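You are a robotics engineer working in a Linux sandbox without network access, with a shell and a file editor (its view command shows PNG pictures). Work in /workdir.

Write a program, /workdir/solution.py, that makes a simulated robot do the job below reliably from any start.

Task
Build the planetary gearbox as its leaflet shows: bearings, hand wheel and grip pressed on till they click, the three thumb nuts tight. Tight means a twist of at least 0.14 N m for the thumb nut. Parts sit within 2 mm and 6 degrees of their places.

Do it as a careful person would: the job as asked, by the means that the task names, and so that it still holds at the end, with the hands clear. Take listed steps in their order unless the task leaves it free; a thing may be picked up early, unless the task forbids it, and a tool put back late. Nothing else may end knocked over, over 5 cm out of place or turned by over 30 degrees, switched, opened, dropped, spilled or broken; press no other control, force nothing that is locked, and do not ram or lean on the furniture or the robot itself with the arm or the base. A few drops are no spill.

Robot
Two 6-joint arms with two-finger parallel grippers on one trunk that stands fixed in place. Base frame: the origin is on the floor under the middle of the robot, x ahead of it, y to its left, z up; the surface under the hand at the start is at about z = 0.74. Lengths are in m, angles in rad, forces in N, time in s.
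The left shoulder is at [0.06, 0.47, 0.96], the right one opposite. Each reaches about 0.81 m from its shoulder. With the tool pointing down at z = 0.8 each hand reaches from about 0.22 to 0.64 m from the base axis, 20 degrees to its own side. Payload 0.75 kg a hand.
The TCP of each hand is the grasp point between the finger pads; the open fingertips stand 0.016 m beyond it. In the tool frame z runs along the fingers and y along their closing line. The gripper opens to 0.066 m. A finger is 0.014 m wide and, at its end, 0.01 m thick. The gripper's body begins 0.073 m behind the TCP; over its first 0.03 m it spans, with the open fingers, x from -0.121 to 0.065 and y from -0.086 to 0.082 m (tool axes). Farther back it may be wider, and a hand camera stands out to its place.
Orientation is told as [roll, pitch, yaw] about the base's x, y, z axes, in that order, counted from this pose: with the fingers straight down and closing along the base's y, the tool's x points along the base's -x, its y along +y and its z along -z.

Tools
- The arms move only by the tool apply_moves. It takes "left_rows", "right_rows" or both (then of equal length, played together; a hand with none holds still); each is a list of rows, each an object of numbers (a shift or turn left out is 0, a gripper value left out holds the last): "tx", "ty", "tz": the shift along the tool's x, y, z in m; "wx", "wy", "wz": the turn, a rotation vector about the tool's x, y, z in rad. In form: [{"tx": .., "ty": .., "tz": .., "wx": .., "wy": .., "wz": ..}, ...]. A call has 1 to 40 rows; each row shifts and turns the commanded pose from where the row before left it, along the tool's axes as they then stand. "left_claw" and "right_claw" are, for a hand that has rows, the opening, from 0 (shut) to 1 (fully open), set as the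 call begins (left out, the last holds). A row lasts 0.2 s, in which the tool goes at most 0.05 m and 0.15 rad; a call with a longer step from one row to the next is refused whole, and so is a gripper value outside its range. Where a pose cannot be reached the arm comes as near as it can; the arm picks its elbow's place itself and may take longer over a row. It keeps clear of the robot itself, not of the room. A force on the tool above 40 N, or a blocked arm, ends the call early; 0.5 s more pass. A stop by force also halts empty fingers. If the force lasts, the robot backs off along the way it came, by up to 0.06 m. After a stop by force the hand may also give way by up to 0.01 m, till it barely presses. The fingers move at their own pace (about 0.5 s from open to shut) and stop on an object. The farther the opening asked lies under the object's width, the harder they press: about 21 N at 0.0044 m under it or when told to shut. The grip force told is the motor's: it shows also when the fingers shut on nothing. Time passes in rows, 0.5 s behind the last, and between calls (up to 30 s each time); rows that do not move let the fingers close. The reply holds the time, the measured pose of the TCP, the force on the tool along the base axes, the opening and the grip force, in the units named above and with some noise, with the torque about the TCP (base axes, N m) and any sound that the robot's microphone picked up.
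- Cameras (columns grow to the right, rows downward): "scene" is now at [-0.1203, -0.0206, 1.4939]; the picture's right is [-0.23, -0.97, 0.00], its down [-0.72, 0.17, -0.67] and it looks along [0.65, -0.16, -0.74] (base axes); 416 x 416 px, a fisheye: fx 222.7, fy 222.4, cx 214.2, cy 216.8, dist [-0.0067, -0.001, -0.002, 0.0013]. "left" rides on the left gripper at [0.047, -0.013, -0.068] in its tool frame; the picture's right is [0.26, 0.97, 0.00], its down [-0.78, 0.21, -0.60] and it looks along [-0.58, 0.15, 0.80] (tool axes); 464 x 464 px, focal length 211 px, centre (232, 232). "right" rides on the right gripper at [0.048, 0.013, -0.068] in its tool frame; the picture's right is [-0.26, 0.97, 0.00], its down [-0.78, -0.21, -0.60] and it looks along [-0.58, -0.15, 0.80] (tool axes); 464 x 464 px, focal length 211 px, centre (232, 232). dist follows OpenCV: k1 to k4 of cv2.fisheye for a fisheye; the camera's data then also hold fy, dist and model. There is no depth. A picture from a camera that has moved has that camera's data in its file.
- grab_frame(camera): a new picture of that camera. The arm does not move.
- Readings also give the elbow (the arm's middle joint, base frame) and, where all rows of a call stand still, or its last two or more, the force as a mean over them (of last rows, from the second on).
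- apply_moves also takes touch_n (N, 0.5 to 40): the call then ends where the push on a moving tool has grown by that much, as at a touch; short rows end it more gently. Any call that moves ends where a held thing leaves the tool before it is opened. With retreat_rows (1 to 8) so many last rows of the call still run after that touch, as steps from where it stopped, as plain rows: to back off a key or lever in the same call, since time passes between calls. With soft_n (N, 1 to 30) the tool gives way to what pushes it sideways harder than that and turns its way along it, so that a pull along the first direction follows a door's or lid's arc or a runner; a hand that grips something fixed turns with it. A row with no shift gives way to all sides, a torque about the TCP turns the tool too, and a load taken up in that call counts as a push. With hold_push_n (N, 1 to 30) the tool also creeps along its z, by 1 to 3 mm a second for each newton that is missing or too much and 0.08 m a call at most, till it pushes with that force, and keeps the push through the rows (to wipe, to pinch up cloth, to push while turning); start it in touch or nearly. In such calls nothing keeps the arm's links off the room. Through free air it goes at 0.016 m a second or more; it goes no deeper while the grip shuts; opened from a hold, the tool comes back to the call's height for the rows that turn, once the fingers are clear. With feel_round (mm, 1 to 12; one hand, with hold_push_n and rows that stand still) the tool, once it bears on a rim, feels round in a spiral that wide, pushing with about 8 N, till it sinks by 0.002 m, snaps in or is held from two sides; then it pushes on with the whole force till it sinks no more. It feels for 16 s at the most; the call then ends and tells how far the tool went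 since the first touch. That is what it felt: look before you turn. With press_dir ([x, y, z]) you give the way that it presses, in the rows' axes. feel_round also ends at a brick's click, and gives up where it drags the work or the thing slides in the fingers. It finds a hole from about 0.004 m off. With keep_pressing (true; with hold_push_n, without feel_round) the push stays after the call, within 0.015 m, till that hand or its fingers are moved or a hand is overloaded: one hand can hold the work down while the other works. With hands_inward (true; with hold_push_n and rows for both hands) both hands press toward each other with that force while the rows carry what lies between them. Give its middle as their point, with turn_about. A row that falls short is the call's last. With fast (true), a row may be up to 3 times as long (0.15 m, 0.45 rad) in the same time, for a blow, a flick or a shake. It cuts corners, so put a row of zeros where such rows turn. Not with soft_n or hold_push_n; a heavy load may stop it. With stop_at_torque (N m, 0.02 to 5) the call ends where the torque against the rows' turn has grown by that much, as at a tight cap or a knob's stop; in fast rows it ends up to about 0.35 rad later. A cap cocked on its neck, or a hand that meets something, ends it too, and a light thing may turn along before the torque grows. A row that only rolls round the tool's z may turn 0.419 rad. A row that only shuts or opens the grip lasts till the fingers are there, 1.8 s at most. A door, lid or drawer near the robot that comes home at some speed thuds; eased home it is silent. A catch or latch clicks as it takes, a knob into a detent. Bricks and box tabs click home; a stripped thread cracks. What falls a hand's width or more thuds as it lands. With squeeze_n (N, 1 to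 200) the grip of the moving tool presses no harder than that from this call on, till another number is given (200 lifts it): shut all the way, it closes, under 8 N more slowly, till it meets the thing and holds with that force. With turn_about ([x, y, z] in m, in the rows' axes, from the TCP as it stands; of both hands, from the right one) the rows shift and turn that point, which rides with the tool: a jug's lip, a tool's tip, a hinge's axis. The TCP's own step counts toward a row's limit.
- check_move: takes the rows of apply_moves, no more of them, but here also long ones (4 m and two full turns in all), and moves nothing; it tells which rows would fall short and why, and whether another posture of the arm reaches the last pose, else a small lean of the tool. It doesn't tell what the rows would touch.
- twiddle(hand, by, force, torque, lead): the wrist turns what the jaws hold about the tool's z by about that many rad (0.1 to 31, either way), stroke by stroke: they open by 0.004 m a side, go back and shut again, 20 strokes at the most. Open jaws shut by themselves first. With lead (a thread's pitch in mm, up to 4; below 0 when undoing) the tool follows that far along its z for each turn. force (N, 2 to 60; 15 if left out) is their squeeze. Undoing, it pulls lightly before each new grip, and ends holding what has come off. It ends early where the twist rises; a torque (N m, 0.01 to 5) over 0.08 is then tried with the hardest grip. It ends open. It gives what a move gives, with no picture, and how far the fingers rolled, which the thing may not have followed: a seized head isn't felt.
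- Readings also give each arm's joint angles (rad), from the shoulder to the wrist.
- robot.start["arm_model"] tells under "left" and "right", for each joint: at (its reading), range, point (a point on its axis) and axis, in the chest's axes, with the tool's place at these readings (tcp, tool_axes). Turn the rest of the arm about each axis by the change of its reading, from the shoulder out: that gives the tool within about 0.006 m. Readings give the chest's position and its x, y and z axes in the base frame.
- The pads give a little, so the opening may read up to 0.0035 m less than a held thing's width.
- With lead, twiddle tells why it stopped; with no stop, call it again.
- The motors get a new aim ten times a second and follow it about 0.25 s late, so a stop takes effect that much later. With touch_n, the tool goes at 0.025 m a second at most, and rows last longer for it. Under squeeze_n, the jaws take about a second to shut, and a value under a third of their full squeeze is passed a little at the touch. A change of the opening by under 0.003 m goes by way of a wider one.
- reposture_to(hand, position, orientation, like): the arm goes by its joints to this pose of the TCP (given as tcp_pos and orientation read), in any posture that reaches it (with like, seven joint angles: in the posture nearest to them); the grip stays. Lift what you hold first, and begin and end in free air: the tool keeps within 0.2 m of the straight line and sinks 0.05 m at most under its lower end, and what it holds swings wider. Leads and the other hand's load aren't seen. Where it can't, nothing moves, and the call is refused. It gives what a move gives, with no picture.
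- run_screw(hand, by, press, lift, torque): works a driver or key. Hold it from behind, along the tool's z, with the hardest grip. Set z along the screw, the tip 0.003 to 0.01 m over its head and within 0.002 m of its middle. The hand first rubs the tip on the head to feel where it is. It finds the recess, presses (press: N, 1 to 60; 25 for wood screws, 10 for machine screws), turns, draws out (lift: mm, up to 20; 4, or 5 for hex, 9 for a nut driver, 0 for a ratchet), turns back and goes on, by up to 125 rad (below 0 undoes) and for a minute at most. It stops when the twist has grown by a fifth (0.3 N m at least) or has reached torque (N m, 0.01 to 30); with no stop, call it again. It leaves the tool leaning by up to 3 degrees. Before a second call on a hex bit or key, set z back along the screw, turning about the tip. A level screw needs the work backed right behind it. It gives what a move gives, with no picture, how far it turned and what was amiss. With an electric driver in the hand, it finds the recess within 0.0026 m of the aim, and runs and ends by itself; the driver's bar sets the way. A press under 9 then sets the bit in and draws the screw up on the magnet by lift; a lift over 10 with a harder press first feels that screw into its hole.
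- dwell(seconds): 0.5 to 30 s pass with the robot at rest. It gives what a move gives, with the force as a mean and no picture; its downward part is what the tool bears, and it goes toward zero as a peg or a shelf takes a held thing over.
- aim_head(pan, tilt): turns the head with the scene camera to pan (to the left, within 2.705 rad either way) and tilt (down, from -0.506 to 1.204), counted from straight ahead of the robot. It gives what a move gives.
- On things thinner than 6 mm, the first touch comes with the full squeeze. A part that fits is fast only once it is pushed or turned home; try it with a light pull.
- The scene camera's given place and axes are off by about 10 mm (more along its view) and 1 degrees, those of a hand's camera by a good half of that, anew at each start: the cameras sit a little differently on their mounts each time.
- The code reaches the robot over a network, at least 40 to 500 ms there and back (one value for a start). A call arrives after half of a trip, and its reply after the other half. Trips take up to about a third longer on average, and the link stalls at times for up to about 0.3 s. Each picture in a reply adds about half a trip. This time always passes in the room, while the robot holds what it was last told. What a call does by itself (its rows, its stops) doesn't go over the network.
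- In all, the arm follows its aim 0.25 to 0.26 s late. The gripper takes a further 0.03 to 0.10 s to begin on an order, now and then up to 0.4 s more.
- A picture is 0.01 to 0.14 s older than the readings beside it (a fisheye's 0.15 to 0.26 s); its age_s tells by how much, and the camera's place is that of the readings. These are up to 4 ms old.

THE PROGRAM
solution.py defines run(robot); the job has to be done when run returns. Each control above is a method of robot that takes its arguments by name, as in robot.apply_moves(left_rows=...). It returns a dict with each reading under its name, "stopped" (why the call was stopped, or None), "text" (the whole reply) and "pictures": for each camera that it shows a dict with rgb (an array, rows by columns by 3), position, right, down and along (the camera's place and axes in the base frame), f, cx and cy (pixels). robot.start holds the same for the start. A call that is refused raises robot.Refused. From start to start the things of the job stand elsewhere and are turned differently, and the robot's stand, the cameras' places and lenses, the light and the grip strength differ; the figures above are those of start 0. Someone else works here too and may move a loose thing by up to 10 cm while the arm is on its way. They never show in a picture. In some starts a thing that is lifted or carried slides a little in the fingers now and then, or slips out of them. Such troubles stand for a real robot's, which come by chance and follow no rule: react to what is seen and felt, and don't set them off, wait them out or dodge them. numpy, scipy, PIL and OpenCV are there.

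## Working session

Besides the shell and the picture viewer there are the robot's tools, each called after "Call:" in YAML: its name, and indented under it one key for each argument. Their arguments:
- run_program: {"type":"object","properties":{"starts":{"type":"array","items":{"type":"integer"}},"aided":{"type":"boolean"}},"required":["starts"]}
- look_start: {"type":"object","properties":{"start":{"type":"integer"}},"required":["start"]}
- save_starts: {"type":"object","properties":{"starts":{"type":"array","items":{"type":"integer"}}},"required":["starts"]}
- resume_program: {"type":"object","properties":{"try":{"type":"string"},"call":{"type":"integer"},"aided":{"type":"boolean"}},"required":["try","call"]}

Start 0 reads:
time: 0.0
left_tcp_pos: [0.3997, 0.2675, 1.0515]
left_orientation: [0.007, 0.011, -0.002]
left_ft_force: [-0.9, -0.7, -0.4]
left_ft_torque: [0.02, -0.02, 0.0]
left_grip_width: 0.0661
left_grip_force: 0.1
left_joint angles: [0.538, 0.131, 0.0, 1.436, 0.0, 1.588, 0.536]
left_elbow: [0.144, 0.4203, 1.2511]
right_tcp_pos: [0.3365, -0.1101, 0.987]
right_orientation: [-0.009, 0.007, 0.0]
right_ft_force: [0.3, 0.0, -0.5]
right_ft_torque: [0.06, 0.0, -0.02]
right_grip_width: 0.066
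right_grip_force: 0.1
right_joint angles: [0.916, 0.347, 0.0, 1.34, 0.0, 1.464, 0.916]
right_elbow: [0.1577, -0.343, 1.2233]
chest position: [0.0, 0.0, 0.9601]
chest axes: [[1.0, 0.0, 0.0], [0.0, 1.0, 0.0], [0.0, 0.0, 1.0]]
head pan, tilt: [-0.234, 0.834]
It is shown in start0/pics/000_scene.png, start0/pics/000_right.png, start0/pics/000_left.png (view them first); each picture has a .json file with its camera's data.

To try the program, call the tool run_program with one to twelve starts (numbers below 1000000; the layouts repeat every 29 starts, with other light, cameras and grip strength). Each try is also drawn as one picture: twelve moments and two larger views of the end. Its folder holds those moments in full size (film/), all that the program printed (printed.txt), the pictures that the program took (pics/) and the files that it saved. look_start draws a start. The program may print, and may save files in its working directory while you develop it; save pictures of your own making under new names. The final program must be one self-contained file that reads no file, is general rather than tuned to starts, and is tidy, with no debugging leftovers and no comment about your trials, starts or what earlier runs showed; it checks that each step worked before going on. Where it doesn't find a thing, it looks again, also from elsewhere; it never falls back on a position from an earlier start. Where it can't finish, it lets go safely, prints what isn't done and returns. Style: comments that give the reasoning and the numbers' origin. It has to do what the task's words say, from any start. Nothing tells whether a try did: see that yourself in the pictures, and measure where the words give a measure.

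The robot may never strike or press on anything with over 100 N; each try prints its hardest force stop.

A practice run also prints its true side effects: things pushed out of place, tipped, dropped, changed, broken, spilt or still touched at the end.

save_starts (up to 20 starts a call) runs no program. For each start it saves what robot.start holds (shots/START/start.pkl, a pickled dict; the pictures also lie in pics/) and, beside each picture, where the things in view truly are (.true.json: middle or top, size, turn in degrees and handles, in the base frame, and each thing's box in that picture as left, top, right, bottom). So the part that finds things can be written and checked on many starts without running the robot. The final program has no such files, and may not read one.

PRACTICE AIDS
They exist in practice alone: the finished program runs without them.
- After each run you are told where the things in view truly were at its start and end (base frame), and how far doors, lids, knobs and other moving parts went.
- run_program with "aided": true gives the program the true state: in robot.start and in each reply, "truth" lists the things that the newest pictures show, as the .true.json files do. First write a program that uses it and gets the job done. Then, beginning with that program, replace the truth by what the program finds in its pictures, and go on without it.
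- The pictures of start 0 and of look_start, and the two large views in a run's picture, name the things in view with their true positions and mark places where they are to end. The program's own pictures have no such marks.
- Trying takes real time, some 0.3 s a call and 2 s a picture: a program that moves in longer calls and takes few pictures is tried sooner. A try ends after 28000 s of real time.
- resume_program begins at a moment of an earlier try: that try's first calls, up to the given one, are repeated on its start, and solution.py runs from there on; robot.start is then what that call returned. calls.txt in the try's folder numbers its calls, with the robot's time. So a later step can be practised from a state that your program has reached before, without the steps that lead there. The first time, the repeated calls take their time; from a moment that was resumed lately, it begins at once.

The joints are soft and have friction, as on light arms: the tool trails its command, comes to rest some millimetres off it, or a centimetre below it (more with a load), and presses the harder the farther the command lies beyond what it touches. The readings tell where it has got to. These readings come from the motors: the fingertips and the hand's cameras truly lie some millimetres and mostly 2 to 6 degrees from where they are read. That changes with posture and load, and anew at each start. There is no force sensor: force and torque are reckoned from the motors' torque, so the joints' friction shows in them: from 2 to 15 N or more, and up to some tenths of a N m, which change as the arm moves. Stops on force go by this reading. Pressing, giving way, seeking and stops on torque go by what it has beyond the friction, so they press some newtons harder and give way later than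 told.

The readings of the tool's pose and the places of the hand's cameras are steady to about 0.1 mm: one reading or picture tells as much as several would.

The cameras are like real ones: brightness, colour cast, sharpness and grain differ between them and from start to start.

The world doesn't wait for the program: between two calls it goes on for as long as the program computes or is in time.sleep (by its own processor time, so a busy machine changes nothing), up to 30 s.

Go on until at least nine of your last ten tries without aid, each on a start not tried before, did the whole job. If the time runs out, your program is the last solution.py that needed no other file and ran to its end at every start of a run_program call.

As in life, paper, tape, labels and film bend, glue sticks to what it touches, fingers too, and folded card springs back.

```bash
cd /workdir && ls -laR . | head -50 && cat start0/pics/*.json && nproc && free -g && python3 -c "import numpy, scipy, cv2, PIL; print(numpy.__version__, scipy.__version__, cv2.__version__, PIL.__version__)"; python3 --version; pip list 2>/dev/null
```

```text
.:
total 16
drwxr-xr-x  4 agent agent 4096 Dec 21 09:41 .
drwxr-xr-x 22 root  root  4096 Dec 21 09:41 ..
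drwxr-xr-x  2 agent agent 4096 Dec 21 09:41 pics
drwxr-xr-x  3 agent agent 4096 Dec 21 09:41 start0

./pics:
total 8
drwxr-xr-x 2 agent agent 4096 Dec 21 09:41 .
drwxr-xr-x 4 agent agent 4096 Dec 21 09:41 ..

./start0:
total 12
drwxr-xr-x 3 agent agent 4096 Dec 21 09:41 .
drwxr-xr-x 4 agent agent 4096 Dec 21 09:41 ..
drwxr-xr-x 2 agent agent 4096 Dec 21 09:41 pics

./start0/pics:
total 852
drwxr-xr-x 2 agent agent   4096 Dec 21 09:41 .
drwxr-xr-x 3 agent agent   4096 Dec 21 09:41 ..
-rw-r--r-- 1 agent agent    198 Jan  1  1970 000_left.json
-rw-r--r-- 1 agent agent 292074 Jan  1  1970 000_left.png
-rw-r--r-- 1 agent agent    198 Jan  1  1970 000_right.json
-rw-r--r-- 1 agent agent 304001 Jan  1  1970 000_right.png
-rw-r--r-- 1 agent agent    276 Jan  1  1970 000_scene.json
-rw-r--r-- 1 agent agent 246276 Jan  1  1970 000_scene.png
{"position": [0.3526, 0.2551, 1.1211], "right": [-0.2554, 0.9668, 0.0093], "down": [0.7814, 0.2008, 0.5909], "along": [0.5694, 0.1582, -0.8067], "f": 210.9, "cx": 232.0, "cy": 232.0, "age_s": 0.041}{"position": [0.2892, -0.0977, 1.0548], "right": [0.2554, 0.9668, -0.0094], "down": [0.7791, -0.2, 0.5942], "along": [0.5725, -0.1591, -0.8043], "f": 210.9, "cx": 232.0, "cy": 232.0, "age_s": 0.039}{"position": [-0.1203, -0.0206, 1.4939], "right": [-0.2314, -0.9729, 0.0], "down": [-0.721, 0.1715, -0.6714], "along": [0.6531, -0.1554, -0.7411], "f": 222.7, "cx": 214.2, "cy": 216.8, "fy": 222.4, "dist": [-0.0067, -0.001, -0.002, 0.0013], "model": "fisheye", "age_s": 0.227}2
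               total        used        free      shared  buff/cache   available
Mem:               3           0           3           0           0           3
Swap:              0           0           0
2.3.5 1.16.1 4.12.0 12.3.0
Python 3.13.15
```

View /workdir/start0/pics/000_scene.png

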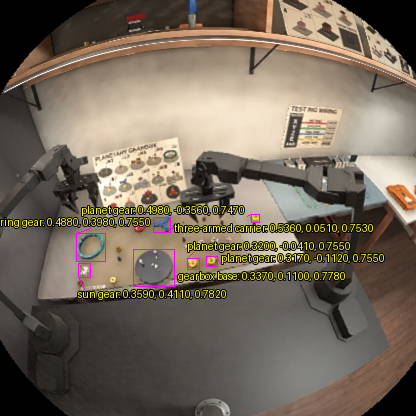

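View /workdir/start0/pics/000_right.png

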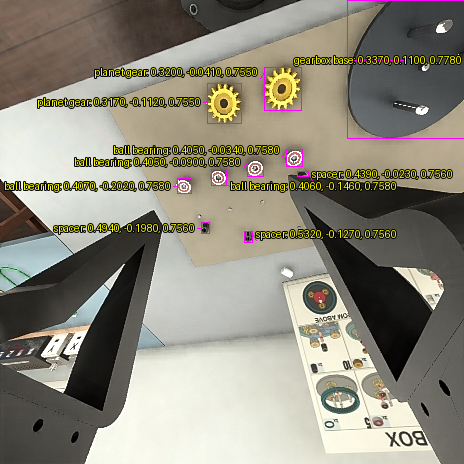

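View /workdir/start0/pics/000_left.png

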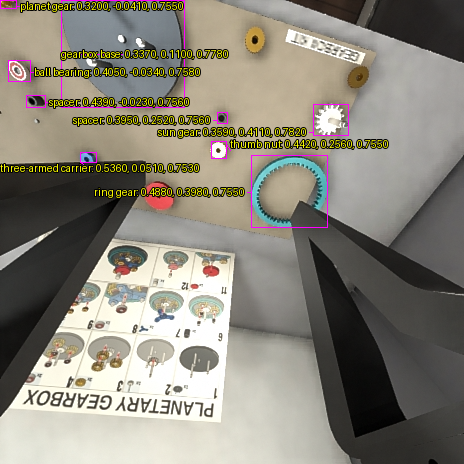

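Call:
save_starts:
  starts: [0,1,2,3,4,5,6,7,8,9,10,11,12,13,14,15,16,17,18,19]

```text
shots/0: start.pkl, pics/000_scene.true.json, pics/000_right.true.json, pics/000_left.true.json
shots/1: start.pkl, pics/000_scene.true.json, pics/000_right.true.json, pics/000_left.true.json
shots/2: start.pkl, pics/000_scene.true.json, pics/000_right.true.json, pics/000_left.true.json
shots/3: start.pkl, pics/000_scene.true.json, pics/000_right.true.json, pics/000_left.true.json
shots/4: start.pkl, pics/000_scene.true.json, pics/000_right.true.json, pics/000_left.true.json
shots/5: start.pkl, pics/000_scene.true.json, pics/000_right.true.json, pics/000_left.true.json
shots/6: start.pkl, pics/000_scene.true.json, pics/000_right.true.json, pics/000_left.true.json
shots/7: start.pkl, pics/000_scene.true.json, pics/000_right.true.json, pics/000_left.true.json
shots/8: start.pkl, pics/000_scene.true.json, pics/000_right.true.json, pics/000_left.true.json
shots/9: start.pkl, pics/000_scene.true.json, pics/000_right.true.json, pics/000_left.true.json
shots/10: start.pkl, pics/000_scene.true.json, pics/000_right.true.json, pics/000_left.true.json
shots/11: start.pkl, pics/000_scene.true.json, pics/000_right.true.json, pics/000_left.true.json
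shots/12: start.pkl, pics/000_scene.true.json, pics/000_right.true.json, pics/000_left.true.json
shots/13: start.pkl, pics/000_scene.true.json, pics/000_right.true.json, pics/000_left.true.json
shots/14: start.pkl, pics/000_scene.true.json, pics/000_right.true.json, pics/000_left.true.json
shots/15: start.pkl, pics/000_scene.true.json, pics/000_right.true.json, pics/000_left.true.json
shots/16: start.pkl, pics/000_scene.true.json, pics/000_right.true.json, pics/000_left.true.json
shots/17: start.pkl, pics/000_scene.true.json, pics/000_right.true.json, pics/000_left.true.json
shots/18: start.pkl, pics/000_scene.true.json, pics/000_right.true.json, pics/000_left.true.json
shots/19: start.pkl, pics/000_scene.true.json, pics/000_right.true.json, pics/000_left.true.json
```

Call:
look_start:
  start: 1

```text
time: 0.0
left_tcp_pos: [0.3231, 0.1463, 1.0647]
left_orientation: [0.012, 0.007, 0.0]
left_ft_force: [-0.1, 0.8, -0.3]
left_ft_torque: [-0.06, 0.0, 0.02]
left_grip_width: 0.066
left_grip_force: 0.0
left_joint angles: [0.888, 0.209, 0.0, 1.283, -0.002, 1.663, 0.888]
left_elbow: [0.1361, 0.3748, 1.2408]
right_tcp_pos: [0.2731, -0.0972, 1.0691]
right_orientation: [-0.011, 0.004, 0.002]
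right_ft_force: [-0.2, -0.7, 0.4]
right_ft_torque: [0.02, -0.03, 0.0]
right_grip_width: 0.0659
right_grip_force: 0.1
right_joint angles: [1.052, 0.255, 0.0, 1.204, -0.002, 1.693, 1.049]
right_elbow: [0.127, -0.3561, 1.2347]
chest position: [-0.0001, 0.0001, 0.9599]
chest axes: [[1.0, 0.0, 0.0], [0.0, 1.0, 0.0], [0.0, 0.0, 1.0]]
head pan, tilt: [0.433, 1.166]
pictures: runs/002_start1/pics/000_scene.png, runs/002_start1/pics/000_right.png, runs/002_start1/pics/000_left.png
```

```bash
cd /workdir && ls -R shots/0 && cat shots/0/pics/000_scene.true.json && echo && cat shots/0/pics/000_left.true.json && echo && cat shots/0/pics/000_right.true.json; python3 -c "
import pickle
d=pickle.load(open('shots/0/start.pkl','rb'))
for k,v in d.items():
    if k=='pictures':
        for c,p in v.items():
            print(c,{kk:(vv if kk!='rgb' else vv.shape) for kk,vv in p.items()})
    else: print(k,repr(v))
"
```

```text
shots/0:
pics
start.pkl

shots/0/pics:
000_left.json
000_left.png
000_left.true.json
000_right.json
000_right.png
000_right.true.json
000_scene.json
000_scene.png
000_scene.true.json
{"time_s": 0.0, "things": [{"name": "gearbox base", "centre": [0.337, 0.11, 0.778], "size": [0.15, 0.15, 0.061], "yaw": -1.0, "tilt": 0, "foot_top_z": [0.748, 0.809], "box": [133, 249, 174, 286]}, {"name": "sun gear", "centre": [0.359, 0.411, 0.782], "size": [0.042, 0.042, 0.068], "yaw": -165.0, "tilt": 0, "foot_top_z": [0.748, 0.816], "box": [78, 263, 90, 277]}, {"name": "planet gear", "centre": [0.498, -0.356, 0.747], "size": [0.042, 0.042, 0.014], "yaw": -103.0, "tilt": 0, "foot_top_z": [0.74, 0.754], "box": [251, 214, 259, 222]}, {"name": "planet gear", "centre": [0.317, -0.112, 0.755], "size": [0.042, 0.042, 0.014], "yaw": 61.0, "tilt": 0, "foot_top_z": [0.748, 0.762], "box": [206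, 256, 217, 266]}, {"name": "planet gear", "centre": [0.32, -0.041, 0.755], "size": [0.042, 0.042, 0.014], "yaw": 6.0, "tilt": 0, "foot_top_z": [0.748, 0.762], "box": [187, 258, 199, 269]}, {"name": "ring gear", "centre": [0.488, 0.398, 0.755], "size": [0.136, 0.135, 0.014], "yaw": 21.0, "tilt": 0, "foot_top_z": [0.748, 0.762], "box": [76, 233, 105, 261]}, {"name": "three-armed carrier", "centre": [0.536, 0.051, 0.753], "size": [0.086, 0.077, 0.01], "yaw": 113.0, "tilt": 0, "foot_top_z": [0.748, 0.758], "box": [153, 217, 170, 232]}, {"name": "spacer", "centre": [0.395, 0.252, 0.756], "size": [0.014, 0.014, 0.016], "yaw": 24.0, "tilt": 0, "foot_top_z": [0.748, 0.764]}, {"name": "spacer", "centre": [0.494, -0.198, 0.756], "size": [0.014, 0.014, 0.016], "yaw": 85.0, "tilt": 0, "foot_top_z": [0.748, 0.764]}, {"name": "spacer", "centre": [0.532, -0.127, 0.756], "size": [0.014, 0.014, 0.016], "yaw": -100.0, "tilt": 0, "foot_top_z": [0.748, 0.764]}, {"name": "spacer", "centre": [0.439, -0.023, 0.756], "size": [0.014, 0.014, 0.016], "yaw": 71.0, "tilt": 0, "foot_top_z": [0.748, 0.764]}, {"name": "ball bearing", "centre": [0.405, -0.034, 0.758], "size": [0.022, 0.022, 0.007], "yaw": -89.0, "tilt": 0, "foot_top_z": [0.755, 0.762]}, {"name": "ball bearing", "centre": [0.405, -0.09, 0.758], "size": [0.022, 0.022, 0.007], "yaw": -89.0, "tilt": 0, "foot_top_z": [0.755, 0.762]}, {"name": "ball bearing", "centre": [0.406, -0.146, 0.758], "size": [0.022, 0.022, 0.007], "yaw": -89.0, "tilt": 0, "foot_top_z": [0.755, 0.762]}, {"name": "ball bearing", "centre": [0.407, -0.202, 0.758], "size": [0.022, 0.022, 0.007], "yaw": -89.0, "tilt": 0, "foot_top_z": [0.755, 0.762]}, {"name": "thumb nut", "centre": [0.442, 0.256, 0.755], "size": [0.025, 0.025, 0.014], "yaw": 124.0, "tilt": 0, "foot_top_z":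 [0.748, 0.762]}]}
{"time_s": 0.0, "things": [{"name": "gearbox base", "centre": [0.337, 0.11, 0.778], "size": [0.15, 0.15, 0.061], "yaw": -1.0, "tilt": 0, "foot_top_z": [0.748, 0.809], "box": [61, 0, 184, 107]}, {"name": "sun gear", "centre": [0.359, 0.411, 0.782], "size": [0.042, 0.042, 0.068], "yaw": -165.0, "tilt": 0, "foot_top_z": [0.748, 0.816], "box": [313, 104, 348, 135]}, {"name": "planet gear", "centre": [0.498, -0.356, 0.747], "size": [0.042, 0.042, 0.014], "yaw": -103.0, "tilt": 0, "foot_top_z": [0.74, 0.754]}, {"name": "planet gear", "centre": [0.317, -0.112, 0.755], "size": [0.042, 0.042, 0.014], "yaw": 61.0, "tilt": 0, "foot_top_z": [0.748, 0.762]}, {"name": "planet gear", "centre": [0.32, -0.041, 0.755], "size": [0.042, 0.042, 0.014], "yaw": 6.0, "tilt": 0, "foot_top_z": [0.748, 0.762], "box": [0, 0, 16, 8]}, {"name": "ring gear", "centre": [0.488, 0.398, 0.755], "size": [0.136, 0.135, 0.014], "yaw": 21.0, "tilt": 0, "foot_top_z": [0.748, 0.762], "box": [251, 155, 327, 227]}, {"name": "three-armed carrier", "centre": [0.536, 0.051, 0.753], "size": [0.086, 0.077, 0.01], "yaw": 113.0, "tilt": 0, "foot_top_z": [0.748, 0.758], "box": [80, 152, 96, 162]}, {"name": "spacer", "centre": [0.395, 0.252, 0.756], "size": [0.014, 0.014, 0.016], "yaw": 24.0, "tilt": 0, "foot_top_z": [0.748, 0.764], "box": [217, 112, 227, 123]}, {"name": "spacer", "centre": [0.494, -0.198, 0.756], "size": [0.014, 0.014, 0.016], "yaw": 85.0, "tilt": 0, "foot_top_z": [0.748, 0.764]}, {"name": "spacer", "centre": [0.532, -0.127, 0.756], "size": [0.014, 0.014, 0.016], "yaw": -100.0, "tilt": 0, "foot_top_z": [0.748, 0.764]}, {"name": "spacer", "centre": [0.439, -0.023, 0.756], "size": [0.014, 0.014, 0.016], "yaw": 71.0, "tilt": 0, "foot_top_z": [0.748, 0.764], "box": [26, 95, 45, 107]}, {"name":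 "ball bearing", "centre": [0.405, -0.034, 0.758], "size": [0.022, 0.022, 0.007], "yaw": -89.0, "tilt": 0, "foot_top_z": [0.755, 0.762], "box": [8, 60, 30, 81]}, {"name": "ball bearing", "centre": [0.405, -0.09, 0.758], "size": [0.022, 0.022, 0.007], "yaw": -89.0, "tilt": 0, "foot_top_z": [0.755, 0.762]}, {"name": "ball bearing", "centre": [0.406, -0.146, 0.758], "size": [0.022, 0.022, 0.007], "yaw": -89.0, "tilt": 0, "foot_top_z": [0.755, 0.762]}, {"name": "ball bearing", "centre": [0.407, -0.202, 0.758], "size": [0.022, 0.022, 0.007], "yaw": -89.0, "tilt": 0, "foot_top_z": [0.755, 0.762]}, {"name": "thumb nut", "centre": [0.442, 0.256, 0.755], "size": [0.025, 0.025, 0.014], "yaw": 124.0, "tilt": 0, "foot_top_z": [0.748, 0.762], "box": [211, 141, 226, 158]}]}
{"time_s": 0.0, "things": [{"name": "gearbox base", "centre": [0.337, 0.11, 0.778], "size": [0.15, 0.15, 0.061], "yaw": -1.0, "tilt": 0, "foot_top_z": [0.748, 0.809], "box": [347, 0, 464, 138]}, {"name": "sun gear", "centre": [0.359, 0.411, 0.782], "size": [0.042, 0.042, 0.068], "yaw": -165.0, "tilt": 0, "foot_top_z": [0.748, 0.816]}, {"name": "planet gear", "centre": [0.498, -0.356, 0.747], "size": [0.042, 0.042, 0.014], "yaw": -103.0, "tilt": 0, "foot_top_z": [0.74, 0.754]}, {"name": "planet gear", "centre": [0.317, -0.112, 0.755], "size": [0.042, 0.042, 0.014], "yaw": 61.0, "tilt": 0, "foot_top_z": [0.748, 0.762], "box": [207, 83, 241, 123]}, {"name": "planet gear", "centre": [0.32, -0.041, 0.755], "size": [0.042, 0.042, 0.014], "yaw": 6.0, "tilt": 0, "foot_top_z": [0.748, 0.762], "box": [264, 67, 301, 110]}, {"name": "ring gear", "centre": [0.488, 0.398, 0.755], "size": [0.136, 0.135, 0.014], "yaw": 21.0, "tilt": 0, "foot_top_z": [0.748, 0.762]}, {"name": "three-armed carrier", "centre": [0.536, 0.051, 0.753],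 "size": [0.086, 0.077, 0.01], "yaw": 113.0, "tilt": 0, "foot_top_z": [0.748, 0.758]}, {"name": "spacer", "centre": [0.395, 0.252, 0.756], "size": [0.014, 0.014, 0.016], "yaw": 24.0, "tilt": 0, "foot_top_z": [0.748, 0.764]}, {"name": "spacer", "centre": [0.494, -0.198, 0.756], "size": [0.014, 0.014, 0.016], "yaw": 85.0, "tilt": 0, "foot_top_z": [0.748, 0.764], "box": [201, 222, 209, 233]}, {"name": "spacer", "centre": [0.532, -0.127, 0.756], "size": [0.014, 0.014, 0.016], "yaw": -100.0, "tilt": 0, "foot_top_z": [0.748, 0.764], "box": [244, 231, 252, 242]}, {"name": "spacer", "centre": [0.439, -0.023, 0.756], "size": [0.014, 0.014, 0.016], "yaw": 71.0, "tilt": 0, "foot_top_z": [0.748, 0.764], "box": [297, 171, 308, 176]}, {"name": "ball bearing", "centre": [0.405, -0.034, 0.758], "size": [0.022, 0.022, 0.007], "yaw": -89.0, "tilt": 0, "foot_top_z": [0.755, 0.762], "box": [286, 149, 302, 166]}, {"name": "ball bearing", "centre": [0.405, -0.09, 0.758], "size": [0.022, 0.022, 0.007], "yaw": -89.0, "tilt": 0, "foot_top_z": [0.755, 0.762], "box": [247, 159, 263, 176]}, {"name": "ball bearing", "centre": [0.406, -0.146, 0.758], "size": [0.022, 0.022, 0.007], "yaw": -89.0, "tilt": 0, "foot_top_z": [0.755, 0.762], "box": [211, 169, 226, 185]}, {"name": "ball bearing", "centre": [0.407, -0.202, 0.758], "size": [0.022, 0.022, 0.007], "yaw": -89.0, "tilt": 0, "foot_top_z": [0.755, 0.762], "box": [177, 178, 191, 193]}, {"name": "thumb nut", "centre": [0.442, 0.256, 0.755], "size": [0.025, 0.025, 0.014], "yaw": 124.0, "tilt": 0, "foot_top_z": [0.748, 0.762]}]}stopped None
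text 'time: 0.0\nleft_tcp_pos: [0.3997, 0.2675, 1.0515]\nleft_orientation: [0.007, 0.011, -0.002]\nleft_ft_force: [-0.9, -0.7, -0.4]\nleft_ft_torque: [0.02, -0.02, 0.0]\nleft_grip_width: 0.0661\nleft_grip_force: 0.1\nleft_joint angles: [0.538, 0.131, 0.0, 1.436, 0.0, 1.588, 0.536]\nleft_elbow: [0.144, 0.4203, 1.2511]\nright_tcp_pos: [0.3365, -0.1101, 0.987]\nright_orientation: [-0.009, 0.007, 0.0]\nright_ft_force: [0.3, 0.0, -0.5]\nright_ft_torque: [0.06, 0.0, -0.02]\nright_grip_width: 0.066\nright_grip_force: 0.1\nright_joint angles: [0.916, 0.347, 0.0, 1.34, 0.0, 1.464, 0.916]\nright_elbow: [0.1577, -0.343, 1.2233]\nchest position: [0.0, 0.0, 0.9601]\nchest axes: [[1.0, 0.0, 0.0], [0.0, 1.0, 0.0], [0.0, 0.0, 1.0]]\nhead pan, tilt: [-0.234, 0.834]'
time 0.0
left_tcp_pos [0.3997, 0.2675, 1.0515]
left_orientation [0.007, 0.011, -0.002]
left_ft_force [-0.9, -0.7, -0.4]
left_ft_torque [0.02, -0.02, 0.0]
left_grip_width 0.0661
left_grip_force 0.1
left_joint angles [0.538, 0.131, 0.0, 1.436, 0.0, 1.588, 0.536]
left_elbow [0.144, 0.4203, 1.2511]
right_tcp_pos [0.3365, -0.1101, 0.987]
right_orientation [-0.009, 0.007, 0.0]
right_ft_force [0.3, 0.0, -0.5]
right_ft_torque [0.06, 0.0, -0.02]
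right_grip_width 0.066
right_grip_force 0.1
right_joint angles [0.916, 0.347, 0.0, 1.34, 0.0, 1.464, 0.916]
right_elbow [0.1577, -0.343, 1.2233]
chest position [0.0, 0.0, 0.9601]
chest axes [[1.0, 0.0, 0.0], [0.0, 1.0, 0.0], [0.0, 0.0, 1.0]]
head pan, tilt [-0.234, 0.834]
scene {'position': array([-0.1203, -0.0206,  1.4939]), 'right': array([-0.2314, -0.9729,  0.    ]), 'down': array([-0.721 ,  0.1715, -0.6714]), 'along': array([ 0.6531, -0.1554, -0.7411]), 'f': 222.7, 'cx': 214.2, 'cy': 216.8, 'fy': 222.4, 'dist': array([-0.0067, -0.001 , -0.002 ,  0.0013]), 'model': 'fisheye', 'age_s': 0.227, 'rgb': (416, 416, 3)}
right {'position': array([ 0.2892, -0.0977,  1.0548]), 'right': array([ 0.2554,  0.9668, -0.0094]), 'down': array([ 0.7791, -0.2   ,  0.5942]), 'along': array([ 0.5725, -0.1591, -0.8043]), 'f': 210.9, 'cx': 232.0, 'cy': 232.0, 'age_s': 0.039, 'rgb': (464, 464, 3)}
left {'position': array([0.3526, 0.2551, 1.1211]), 'right': array([-0.2554,  0.9668,  0.0093]), 'down': array([0.7814, 0.2008, 0.5909]), 'along': array([ 0.5694,  0.1582, -0.8067]), 'f': 210.9, 'cx': 232.0, 'cy': 232.0, 'age_s': 0.041, 'rgb': (464, 464, 3)}
arm_model {'left': {'at': [0.53774, 0.1302, 0.0, 1.43588, 0.00017, 1.5879, 0.53564], 'range': [[-3.05433, 3.05433], [-1.81514, 1.22173], [0.0, 0.0], [0.03491, 3.10669], [-3.05433, 3.05433], [-1.8326, 2.19911], [-3.05433, 3.05433]], 'point': [[0.06, 0.47, -0.0481], [0.06, 0.47, 0.0], [0.06, 0.47, 0.0], [0.1442, 0.4198, 0.2897], [0.3159, 0.3173, 0.2907], [0.4018, 0.2661, 0.2911], [0.4007, 0.2668, 0.1864]], 'axis': [[0.0, 0.0, -1.0], [0.5122, 0.8588, 0.0], [0.0, 0.0, 0.0], [0.5122, 0.8588, 0.0], [-0.8588, 0.5122, -0.0047], [0.5122, 0.8588, -0.0002], [0.0108, -0.0063, 0.9999]], 'slides': [False, False, False, False, False, False, False], 'tcp': [0.3997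, 0.2674, 0.0914], 'tool_axes': [[-0.9999, 0.0014, 0.01], [0.0015, 1.0, 0.0062], [-0.01, 0.0063, -0.9999]]}, 'right': {'at': [0.91577, 0.34715, 0.0, 1.34111, 0.0, 1.46503, 0.9156], 'range': [[-3.05433, 3.05433], [-1.81514, 1.22173], [0.0, 0.0], [0.03491, 3.10669], [-3.05433, 3.05433], [-1.8326, 2.19911], [-3.05433, 3.05433]], 'point': [[0.06, -0.47, -0.048], [0.06, -0.47, 0.0], [0.06, -0.47, 0.0], [0.1563, -0.3446, 0.2618], [0.2773, -0.1871, 0.2384], [0.3378, -0.1084, 0.2267], [0.337, -0.1093, 0.1219]], 'axis': [[0.0, 0.0, 1.0], [-0.7931, 0.6091, 0.0], [0.0, 0.0, 0.0], [-0.7931, 0.6091, 0.0], [0.6049, 0.7876, -0.1172], [-0.7931, 0.6091, -0.0001], [-0.0071, -0.0093, -0.9999]], 'slides': [False, False, False, False, False, False, False], 'tcp': [0.3364, -0.1102, 0.0269], 'tool_axes': [[-1.0, 0.0005, 0.0063], [0.0004, 1.0, -0.0093], [-0.0063, -0.0093, -0.9999]]}}
```

View /workdir/runs/002_start1/pics/000_scene.png

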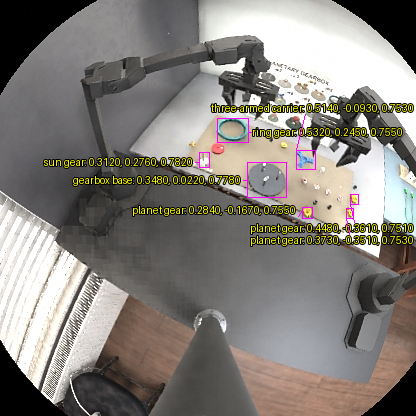

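```bash
cd /workdir && mkdir -p v && cat > mont.py <<'E'
import pickle,numpy as np,cv2,sys
from PIL import Image
for cam in ['scene','left','right']:
  for k in range(2):
    ims=[pickle.load(open(f'shots/{i}/start.pkl','rb'))['pictures'][cam]['rgb'] for i in range(k*9,k*9+9)]
    Image.fromarray(np.vstack([np.hstack(ims[r*3:r*3+3]) for r in range(3)])).save(f'v/m_{cam}{k}.png')
E
python3 mont.py; python3 - <<'E'
import json
for i in range(20):
    d={}
    for c in ['scene','left','right']:
        for t in json.load(open(f'/workdir/shots/{i}/pics/000_{c}.true.json'))['things']:
            d[(t['name'],tuple(t['centre']))]=t
    print('== start',i)
    print('  '+'; '.join(f"{k[0]} {k[1][0]:.3f},{k[1][1]:.3f},{k[1][2]:.3f} y{t['yaw']:.0f} t{t['tilt']}" for k,t in d.items()))
E
```

```text
== start 0
  gearbox base 0.337,0.110,0.778 y-1 t0; sun gear 0.359,0.411,0.782 y-165 t0; planet gear 0.498,-0.356,0.747 y-103 t0; planet gear 0.317,-0.112,0.755 y61 t0; planet gear 0.320,-0.041,0.755 y6 t0; ring gear 0.488,0.398,0.755 y21 t0; three-armed carrier 0.536,0.051,0.753 y113 t0; spacer 0.395,0.252,0.756 y24 t0; spacer 0.494,-0.198,0.756 y85 t0; spacer 0.532,-0.127,0.756 y-100 t0; spacer 0.439,-0.023,0.756 y71 t0; ball bearing 0.405,-0.034,0.758 y-89 t0; ball bearing 0.405,-0.090,0.758 y-89 t0; ball bearing 0.406,-0.146,0.758 y-89 t0; ball bearing 0.407,-0.202,0.758 y-89 t0; thumb nut 0.442,0.256,0.755 y124 t0
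== start 1
  gearbox base 0.348,0.022,0.778 y83 t0; sun gear 0.312,0.276,0.782 y-4 t0; planet gear 0.284,-0.167,0.755 y-148 t0; planet gear 0.448,-0.361,0.751 y-63 t14; planet gear 0.373,-0.351,0.753 y96 t20; ring gear 0.532,0.245,0.755 y-157 t0; three-armed carrier 0.514,-0.093,0.753 y78 t0; spacer 0.349,-0.252,0.756 y152 t0; spacer 0.555,0.068,0.756 y-107 t0; spacer 0.339,-0.188,0.756 y-73 t0; ball bearing 0.410,-0.120,0.758 y-90 t0; ball bearing 0.410,-0.176,0.758 y-90 t0; ball bearing 0.410,-0.232,0.758 y-90 t0; ball bearing 0.410,-0.288,0.758 y-90 t0; thumb nut 0.548,0.008,0.755 y84 t0; thumb nut 0.283,0.350,0.755 y-92 t0
== start 2
  gearbox base 0.402,0.216,0.778 y-91 t0; sun gear 0.281,0.272,0.778 y-81 t17; planet gear 0.561,0.280,0.755 y13 t0; planet gear 0.376,-0.051,0.755 y92 t0; planet gear 0.479,-0.162,0.747 y165 t0; ring gear 0.544,0.413,0.755 y-91 t0; three-armed carrier 0.578,-0.085,0.753 y-60 t0; spacer 0.354,0.317,0.756 y-168 t0; spacer 0.261,0.008,0.748 y-133 t0; spacer 0.322,0.082,0.756 y110 t0; ball bearing 0.424,0.091,0.758 y-91 t0; ball bearing 0.423,0.035,0.758 y-91 t0; ball bearing 0.421,-0.021,0.758 y-91 t0; ball bearing 0.420,-0.077,0.758 y-91 t0; thumb nut 0.546,0.520,0.755 y-7 t0; thumb nut 0.470,0.539,0.755 y-18 t0
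== start 3
  gearbox base 0.385,0.005,0.778 y-90 t0; sun gear 0.264,0.121,0.778 y146 t20; planet gear 0.555,-0.350,0.754 y-109 t22; planet gear 0.279,-0.357,0.752 y-171 t16; planet gear 0.498,-0.221,0.755 y77 t0; ring gear 0.552,0.245,0.755 y-101 t0; three-armed carrier 0.553,0.049,0.753 y-103 t0; spacer 0.556,-0.221,0.756 y-93 t0; spacer 0.553,-0.290,0.756 y-75 t0; spacer 0.478,-0.156,0.756 y-96 t0; ball bearing 0.410,-0.120,0.758 y-90 t0; ball bearing 0.410,-0.176,0.758 y-90 t0; ball bearing 0.410,-0.232,0.758 y-90 t0; ball bearing 0.410,-0.288,0.758 y-90 t0; thumb nut 0.373,0.333,0.755 y-158 t0; thumb nut 0.431,0.335,0.755 y106 t0
== start 4
  gearbox base 0.435,0.055,0.778 y-90 t0; sun gear 0.440,0.205,0.782 y-70 t0; planet gear 0.638,-0.227,0.755 y124 t0; planet gear 0.408,-0.306,0.752 y167 t16; planet gear 0.326,-0.252,0.754 y161 t23; ring gear 0.570,0.306,0.755 y10 t0; three-armed carrier 0.632,0.074,0.753 y94 t0; spacer 0.314,0.038,0.747 y86 t90; spacer 0.526,-0.087,0.756 y40 t0; spacer 0.420,-0.391,0.748 y1 t0; spacer 0.497,-0.281,0.756 y-32 t0; ball bearing 0.460,-0.070,0.758 y-90 t0; ball bearing 0.460,-0.126,0.758 y-90 t0; ball bearing 0.460,-0.182,0.758 y-90 t0; ball bearing 0.460,-0.238,0.758 y-90 t0; thumb nut 0.346,0.273,0.755 y-13 t0
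== start 5
  gearbox base 0.338,0.007,0.778 y86 t0; sun gear 0.299,0.331,0.782 y-160 t0; planet gear 0.495,0.067,0.755 y84 t0; planet gear 0.341,-0.351,0.753 y12 t20; planet gear 0.566,-0.188,0.755 y68 t0; ring gear 0.520,0.269,0.755 y-173 t0; three-armed carrier 0.312,0.178,0.753 y179 t0; spacer 0.537,-0.357,0.747 y177 t90; spacer 0.262,-0.241,0.748 y-57 t0; spacer 0.300,-0.230,0.756 y-12 t0; ball bearing 0.410,-0.120,0.758 y-90 t0; ball bearing 0.410,-0.176,0.758 y-90 t0; ball bearing 0.410,-0.232,0.758 y-90 t0; ball bearing 0.410,-0.288,0.758 y-90 t0; thumb nut 0.395,0.137,0.755 y-14 t0; thumb nut 0.389,0.346,0.755 y80 t0
== start 6
  gearbox base 0.340,0.083,0.778 y-74 t0; sun gear 0.555,-0.145,0.782 y-48 t0; planet gear 0.270,-0.195,0.752 y-37 t17; planet gear 0.270,-0.054,0.752 y89 t17; planet gear 0.346,-0.352,0.753 y165 t20; ring gear 0.537,0.221,0.755 y-99 t0; three-armed carrier 0.539,0.005,0.753 y-90 t0; spacer 0.570,0.086,0.756 y97 t0; spacer 0.617,-0.168,0.748 y-6 t0; spacer 0.620,-0.050,0.748 y-165 t0; ball bearing 0.410,-0.120,0.758 y-90 t0; ball bearing 0.410,-0.176,0.758 y-90 t0; ball bearing 0.410,-0.232,0.758 y-90 t0; ball bearing 0.410,-0.288,0.758 y-90 t0; thumb nut 0.519,0.095,0.755 y-108 t0; thumb nut 0.319,0.352,0.755 y-28 t0
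== start 7
  gearbox base 0.385,0.105,0.778 y-90 t0; sun gear 0.411,0.297,0.782 y47 t0; planet gear 0.585,-0.170,0.755 y134 t0; planet gear 0.376,-0.258,0.752 y-1 t15; planet gear 0.474,-0.299,0.747 y83 t0; ring gear 0.541,0.297,0.755 y-69 t0; three-armed carrier 0.530,0.030,0.753 y13 t0; spacer 0.611,0.076,0.748 y-77 t0; spacer 0.555,-0.049,0.756 y155 t0; spacer 0.353,-0.098,0.756 y155 t0; spacer 0.314,-0.242,0.756 y-89 t0; ball bearing 0.410,-0.020,0.758 y-90 t0; ball bearing 0.410,-0.076,0.758 y-90 t0; ball bearing 0.410,-0.132,0.758 y-90 t0; ball bearing 0.410,-0.188,0.758 y-90 t0; thumb nut 0.310,-0.046,0.755 y171 t0
== start 8
  gearbox base 0.394,-0.003,0.778 y-90 t0; sun gear 0.335,0.123,0.782 y-4 t0; planet gear 0.450,-0.366,0.752 y-5 t15; planet gear 0.330,-0.366,0.752 y30 t15; planet gear 0.553,-0.309,0.755 y-11 t0; ring gear 0.547,0.204,0.755 y-78 t0; three-armed carrier 0.568,-0.056,0.753 y-171 t0; spacer 0.265,-0.225,0.748 y12 t0; spacer 0.404,-0.345,0.756 y-28 t0; spacer 0.308,-0.309,0.756 y111 t0; spacer 0.263,-0.281,0.748 y108 t0; ball bearing 0.420,-0.128,0.758 y-90 t0; ball bearing 0.420,-0.184,0.758 y-90 t0; ball bearing 0.420,-0.240,0.758 y-90 t0; ball bearing 0.421,-0.296,0.758 y-90 t0; thumb nut 0.270,0.205,0.747 y-95 t0
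== start 9
  gearbox base 0.391,0.019,0.778 y-89 t0; sun gear 0.306,0.206,0.782 y-39 t0; planet gear 0.498,-0.247,0.755 y59 t0; planet gear 0.279,-0.036,0.752 y174 t18; planet gear 0.577,-0.191,0.755 y110 t0; ring gear 0.524,0.222,0.755 y-89 t0; three-armed carrier 0.546,0.023,0.753 y-89 t0; spacer 0.304,-0.176,0.756 y140 t0; spacer 0.451,-0.407,0.748 y-140 t0; spacer 0.624,-0.045,0.747 y87 t90; spacer 0.569,-0.248,0.756 y126 t0; ball bearing 0.419,-0.105,0.758 y-89 t0; ball bearing 0.420,-0.161,0.758 y-89 t0; ball bearing 0.421,-0.217,0.758 y-89 t0; ball bearing 0.423,-0.273,0.758 y-89 t0; thumb nut 0.561,0.097,0.755 y-52 t0
== start 10
  gearbox base 0.392,-0.004,0.778 y-91 t0; sun gear 0.327,0.361,0.779 y-8 t23; planet gear 0.598,-0.130,0.755 y-19 t0; planet gear 0.274,-0.225,0.752 y-81 t17; planet gear 0.530,-0.258,0.755 y-64 t0; ring gear 0.513,0.196,0.755 y-171 t0; three-armed carrier 0.548,-0.027,0.753 y-91 t0; spacer 0.260,-0.106,0.748 y21 t0; spacer 0.303,0.106,0.756 y177 t0; spacer 0.584,-0.303,0.756 y103 t0; spacer 0.530,-0.189,0.756 y7 t0; ball bearing 0.415,-0.129,0.758 y-91 t0; ball bearing 0.415,-0.185,0.758 y-91 t0; ball bearing 0.414,-0.241,0.758 y-91 t0; ball bearing 0.413,-0.297,0.758 y-91 t0; thumb nut 0.356,-0.107,0.755 y-173 t0
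== start 11
  gearbox base 0.402,0.144,0.778 y-89 t0; sun gear 0.275,0.439,0.779 y-12 t21; planet gear 0.341,-0.145,0.755 y-91 t0; planet gear 0.456,-0.332,0.747 y-59 t0; planet gear 0.588,0.019,0.755 y128 t0; ring gear 0.533,0.452,0.755 y177 t0; three-armed carrier 0.501,0.314,0.753 y80 t0; spacer 0.418,-0.275,0.748 y-10 t0; spacer 0.420,-0.187,0.756 y123 t0; spacer 0.342,-0.241,0.748 y69 t0; spacer 0.570,-0.037,0.756 y61 t0; ball bearing 0.431,0.020,0.758 y-89 t0; ball bearing 0.432,-0.036,0.758 y-89 t0; ball bearing 0.434,-0.092,0.758 y-89 t0; ball bearing 0.435,-0.148,0.758 y-89 t0; thumb nut 0.419,0.253,0.755 y30 t0
== start 12
  gearbox base 0.358,0.050,0.778 y-15 t0; sun gear 0.263,0.189,0.778 y-161 t19; planet gear 0.270,-0.141,0.752 y-82 t17; planet gear 0.593,-0.034,0.755 y-22 t0; planet gear 0.564,-0.114,0.755 y-175 t0; ring gear 0.543,0.315,0.755 y-107 t0; three-armed carrier 0.506,0.085,0.753 y-95 t0; spacer 0.361,-0.246,0.756 y101 t0; spacer 0.330,-0.219,0.756 y69 t0; spacer 0.616,0.110,0.748 y140 t0; spacer 0.615,0.033,0.748 y-104 t0; ball bearing 0.410,-0.070,0.758 y-90 t0; ball bearing 0.410,-0.126,0.758 y-90 t0; ball bearing 0.410,-0.182,0.758 y-90 t0; ball bearing 0.410,-0.238,0.758 y-90 t0; thumb nut 0.351,0.214,0.755 y-40 t0
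== start 13
  gearbox base 0.396,0.124,0.778 y-93 t0; sun gear 0.405,0.245,0.782 y-90 t0; planet gear 0.295,-0.250,0.753 y161 t21; planet gear 0.289,-0.062,0.755 y-100 t0; planet gear 0.488,-0.297,0.747 y-21 t0; ring gear 0.522,0.305,0.755 y-90 t0; three-armed carrier 0.575,0.163,0.753 y-126 t0; spacer 0.324,0.228,0.756 y-24 t0; spacer 0.584,0.049,0.756 y52 t0; spacer 0.350,-0.187,0.756 y120 t0; spacer 0.535,-0.229,0.756 y60 t0; ball bearing 0.410,-0.020,0.758 y-90 t0; ball bearing 0.410,-0.076,0.758 y-90 t0; ball bearing 0.410,-0.132,0.758 y-90 t0; ball bearing 0.410,-0.188,0.758 y-90 t0; thumb nut 0.266,0.141,0.747 y156 t0
== start 14
  gearbox base 0.435,0.155,0.778 y-90 t0; sun gear 0.560,0.247,0.782 y-153 t0; planet gear 0.599,0.068,0.755 y-132 t0; planet gear 0.459,-0.266,0.747 y-27 t0; planet gear 0.628,-0.126,0.755 y128 t0; ring gear 0.573,0.453,0.755 y104 t0; three-armed carrier 0.589,0.155,0.753 y-90 t0; spacer 0.517,-0.183,0.756 y20 t0; spacer 0.331,0.195,0.756 y-16 t0; spacer 0.319,-0.112,0.748 y140 t0; spacer 0.567,-0.041,0.756 y-112 t0; ball bearing 0.460,0.030,0.758 y-90 t0; ball bearing 0.460,-0.026,0.758 y-90 t0; ball bearing 0.460,-0.082,0.758 y-90 t0; ball bearing 0.460,-0.138,0.758 y-90 t0; thumb nut 0.362,0.522,0.752 y5 t90
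== start 15
  gearbox base 0.385,0.205,0.778 y-90 t0; sun gear 0.287,0.538,0.782 y-102 t0; planet gear 0.511,-0.006,0.755 y-146 t0; planet gear 0.604,0.007,0.754 y4 t23; planet gear 0.297,-0.015,0.755 y8 t0; ring gear 0.529,0.462,0.755 y117 t0; three-armed carrier 0.539,0.205,0.753 y-90 t0; spacer 0.624,0.091,0.748 y-110 t0; spacer 0.286,-0.164,0.748 y-139 t0; spacer 0.382,-0.137,0.756 y111 t0; ball bearing 0.410,0.080,0.758 y-90 t0; ball bearing 0.410,0.024,0.758 y-90 t0; ball bearing 0.410,-0.032,0.758 y-90 t0; ball bearing 0.410,-0.088,0.758 y-90 t0; thumb nut 0.505,0.287,0.755 y-77 t0; thumb nut 0.270,0.370,0.748 y28 t10
== start 16
  gearbox base 0.335,0.016,0.778 y54 t0; sun gear 0.265,0.241,0.779 y36 t20; planet gear 0.283,-0.142,0.755 y-114 t0; planet gear 0.509,-0.280,0.755 y-142 t0; planet gear 0.584,-0.214,0.755 y36 t0; ring gear 0.522,0.205,0.755 y-90 t0; three-armed carrier 0.574,0.005,0.753 y-71 t0; spacer 0.389,-0.375,0.748 y-133 t0; spacer 0.375,-0.126,0.756 y161 t0; spacer 0.432,-0.360,0.748 y112 t0; ball bearing 0.410,-0.120,0.758 y-90 t0; ball bearing 0.410,-0.176,0.758 y-90 t0; ball bearing 0.410,-0.232,0.758 y-90 t0; ball bearing 0.410,-0.288,0.758 y-90 t0; thumb nut 0.504,-0.079,0.755 y-4 t0; thumb nut 0.404,0.274,0.755 y-54 t0
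== start 17
  gearbox base 0.447,0.038,0.778 y85 t0; sun gear 0.508,0.379,0.782 y33 t0; planet gear 0.599,-0.277,0.755 y-9 t0; planet gear 0.336,-0.200,0.755 y-123 t0; planet gear 0.568,-0.137,0.755 y-3 t0; ring gear 0.572,0.255,0.755 y-90 t0; three-armed carrier 0.611,-0.029,0.753 y75 t0; spacer 0.668,0.206,0.748 y-121 t0; spacer 0.312,0.082,0.747 y-84 t90; spacer 0.636,-0.166,0.756 y50 t0; spacer 0.369,-0.282,0.756 y-129 t0; ball bearing 0.460,-0.070,0.758 y-90 t0; ball bearing 0.460,-0.126,0.758 y-90 t0; ball bearing 0.460,-0.182,0.758 y-90 t0; ball bearing 0.460,-0.238,0.758 y-90 t0; thumb nut 0.333,0.267,0.755 y91 t0
== start 18
  gearbox base 0.435,0.105,0.778 y-90 t0; sun gear 0.517,0.416,0.782 y-169 t0; planet gear 0.404,-0.066,0.755 y37 t0; planet gear 0.319,-0.147,0.752 y-53 t16; planet gear 0.530,-0.154,0.755 y-103 t0; ring gear 0.539,0.291,0.755 y176 t0; three-armed carrier 0.631,0.118,0.753 y-98 t0; spacer 0.596,0.194,0.756 y-52 t0; spacer 0.625,-0.127,0.756 y-172 t0; spacer 0.446,-0.273,0.748 y129 t0; spacer 0.369,-0.297,0.748 y150 t0; ball bearing 0.460,-0.020,0.758 y-90 t0; ball bearing 0.460,-0.076,0.758 y-90 t0; ball bearing 0.460,-0.132,0.758 y-90 t0; ball bearing 0.460,-0.188,0.758 y-90 t0; thumb nut 0.528,0.001,0.755 y5 t0
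== start 19
  gearbox base 0.435,0.055,0.778 y-90 t0; sun gear 0.331,0.274,0.782 y99 t0; planet gear 0.595,-0.218,0.755 y-177 t0; planet gear 0.406,-0.332,0.747 y21 t0; planet gear 0.593,-0.300,0.754 y-40 t22; ring gear 0.599,0.227,0.755 y101 t0; three-armed carrier 0.579,0.049,0.753 y29 t0; spacer 0.313,-0.034,0.748 y47 t0; spacer 0.331,-0.193,0.756 y25 t0; spacer 0.566,-0.168,0.756 y-161 t0; spacer 0.578,-0.036,0.756 y10 t0; ball bearing 0.460,-0.070,0.758 y-90 t0; ball bearing 0.460,-0.126,0.758 y-90 t0; ball bearing 0.460,-0.182,0.758 y-90 t0; ball bearing 0.460,-0.238,0.758 y-90 t0; thumb nut 0.403,0.217,0.755 y-52 t0
```

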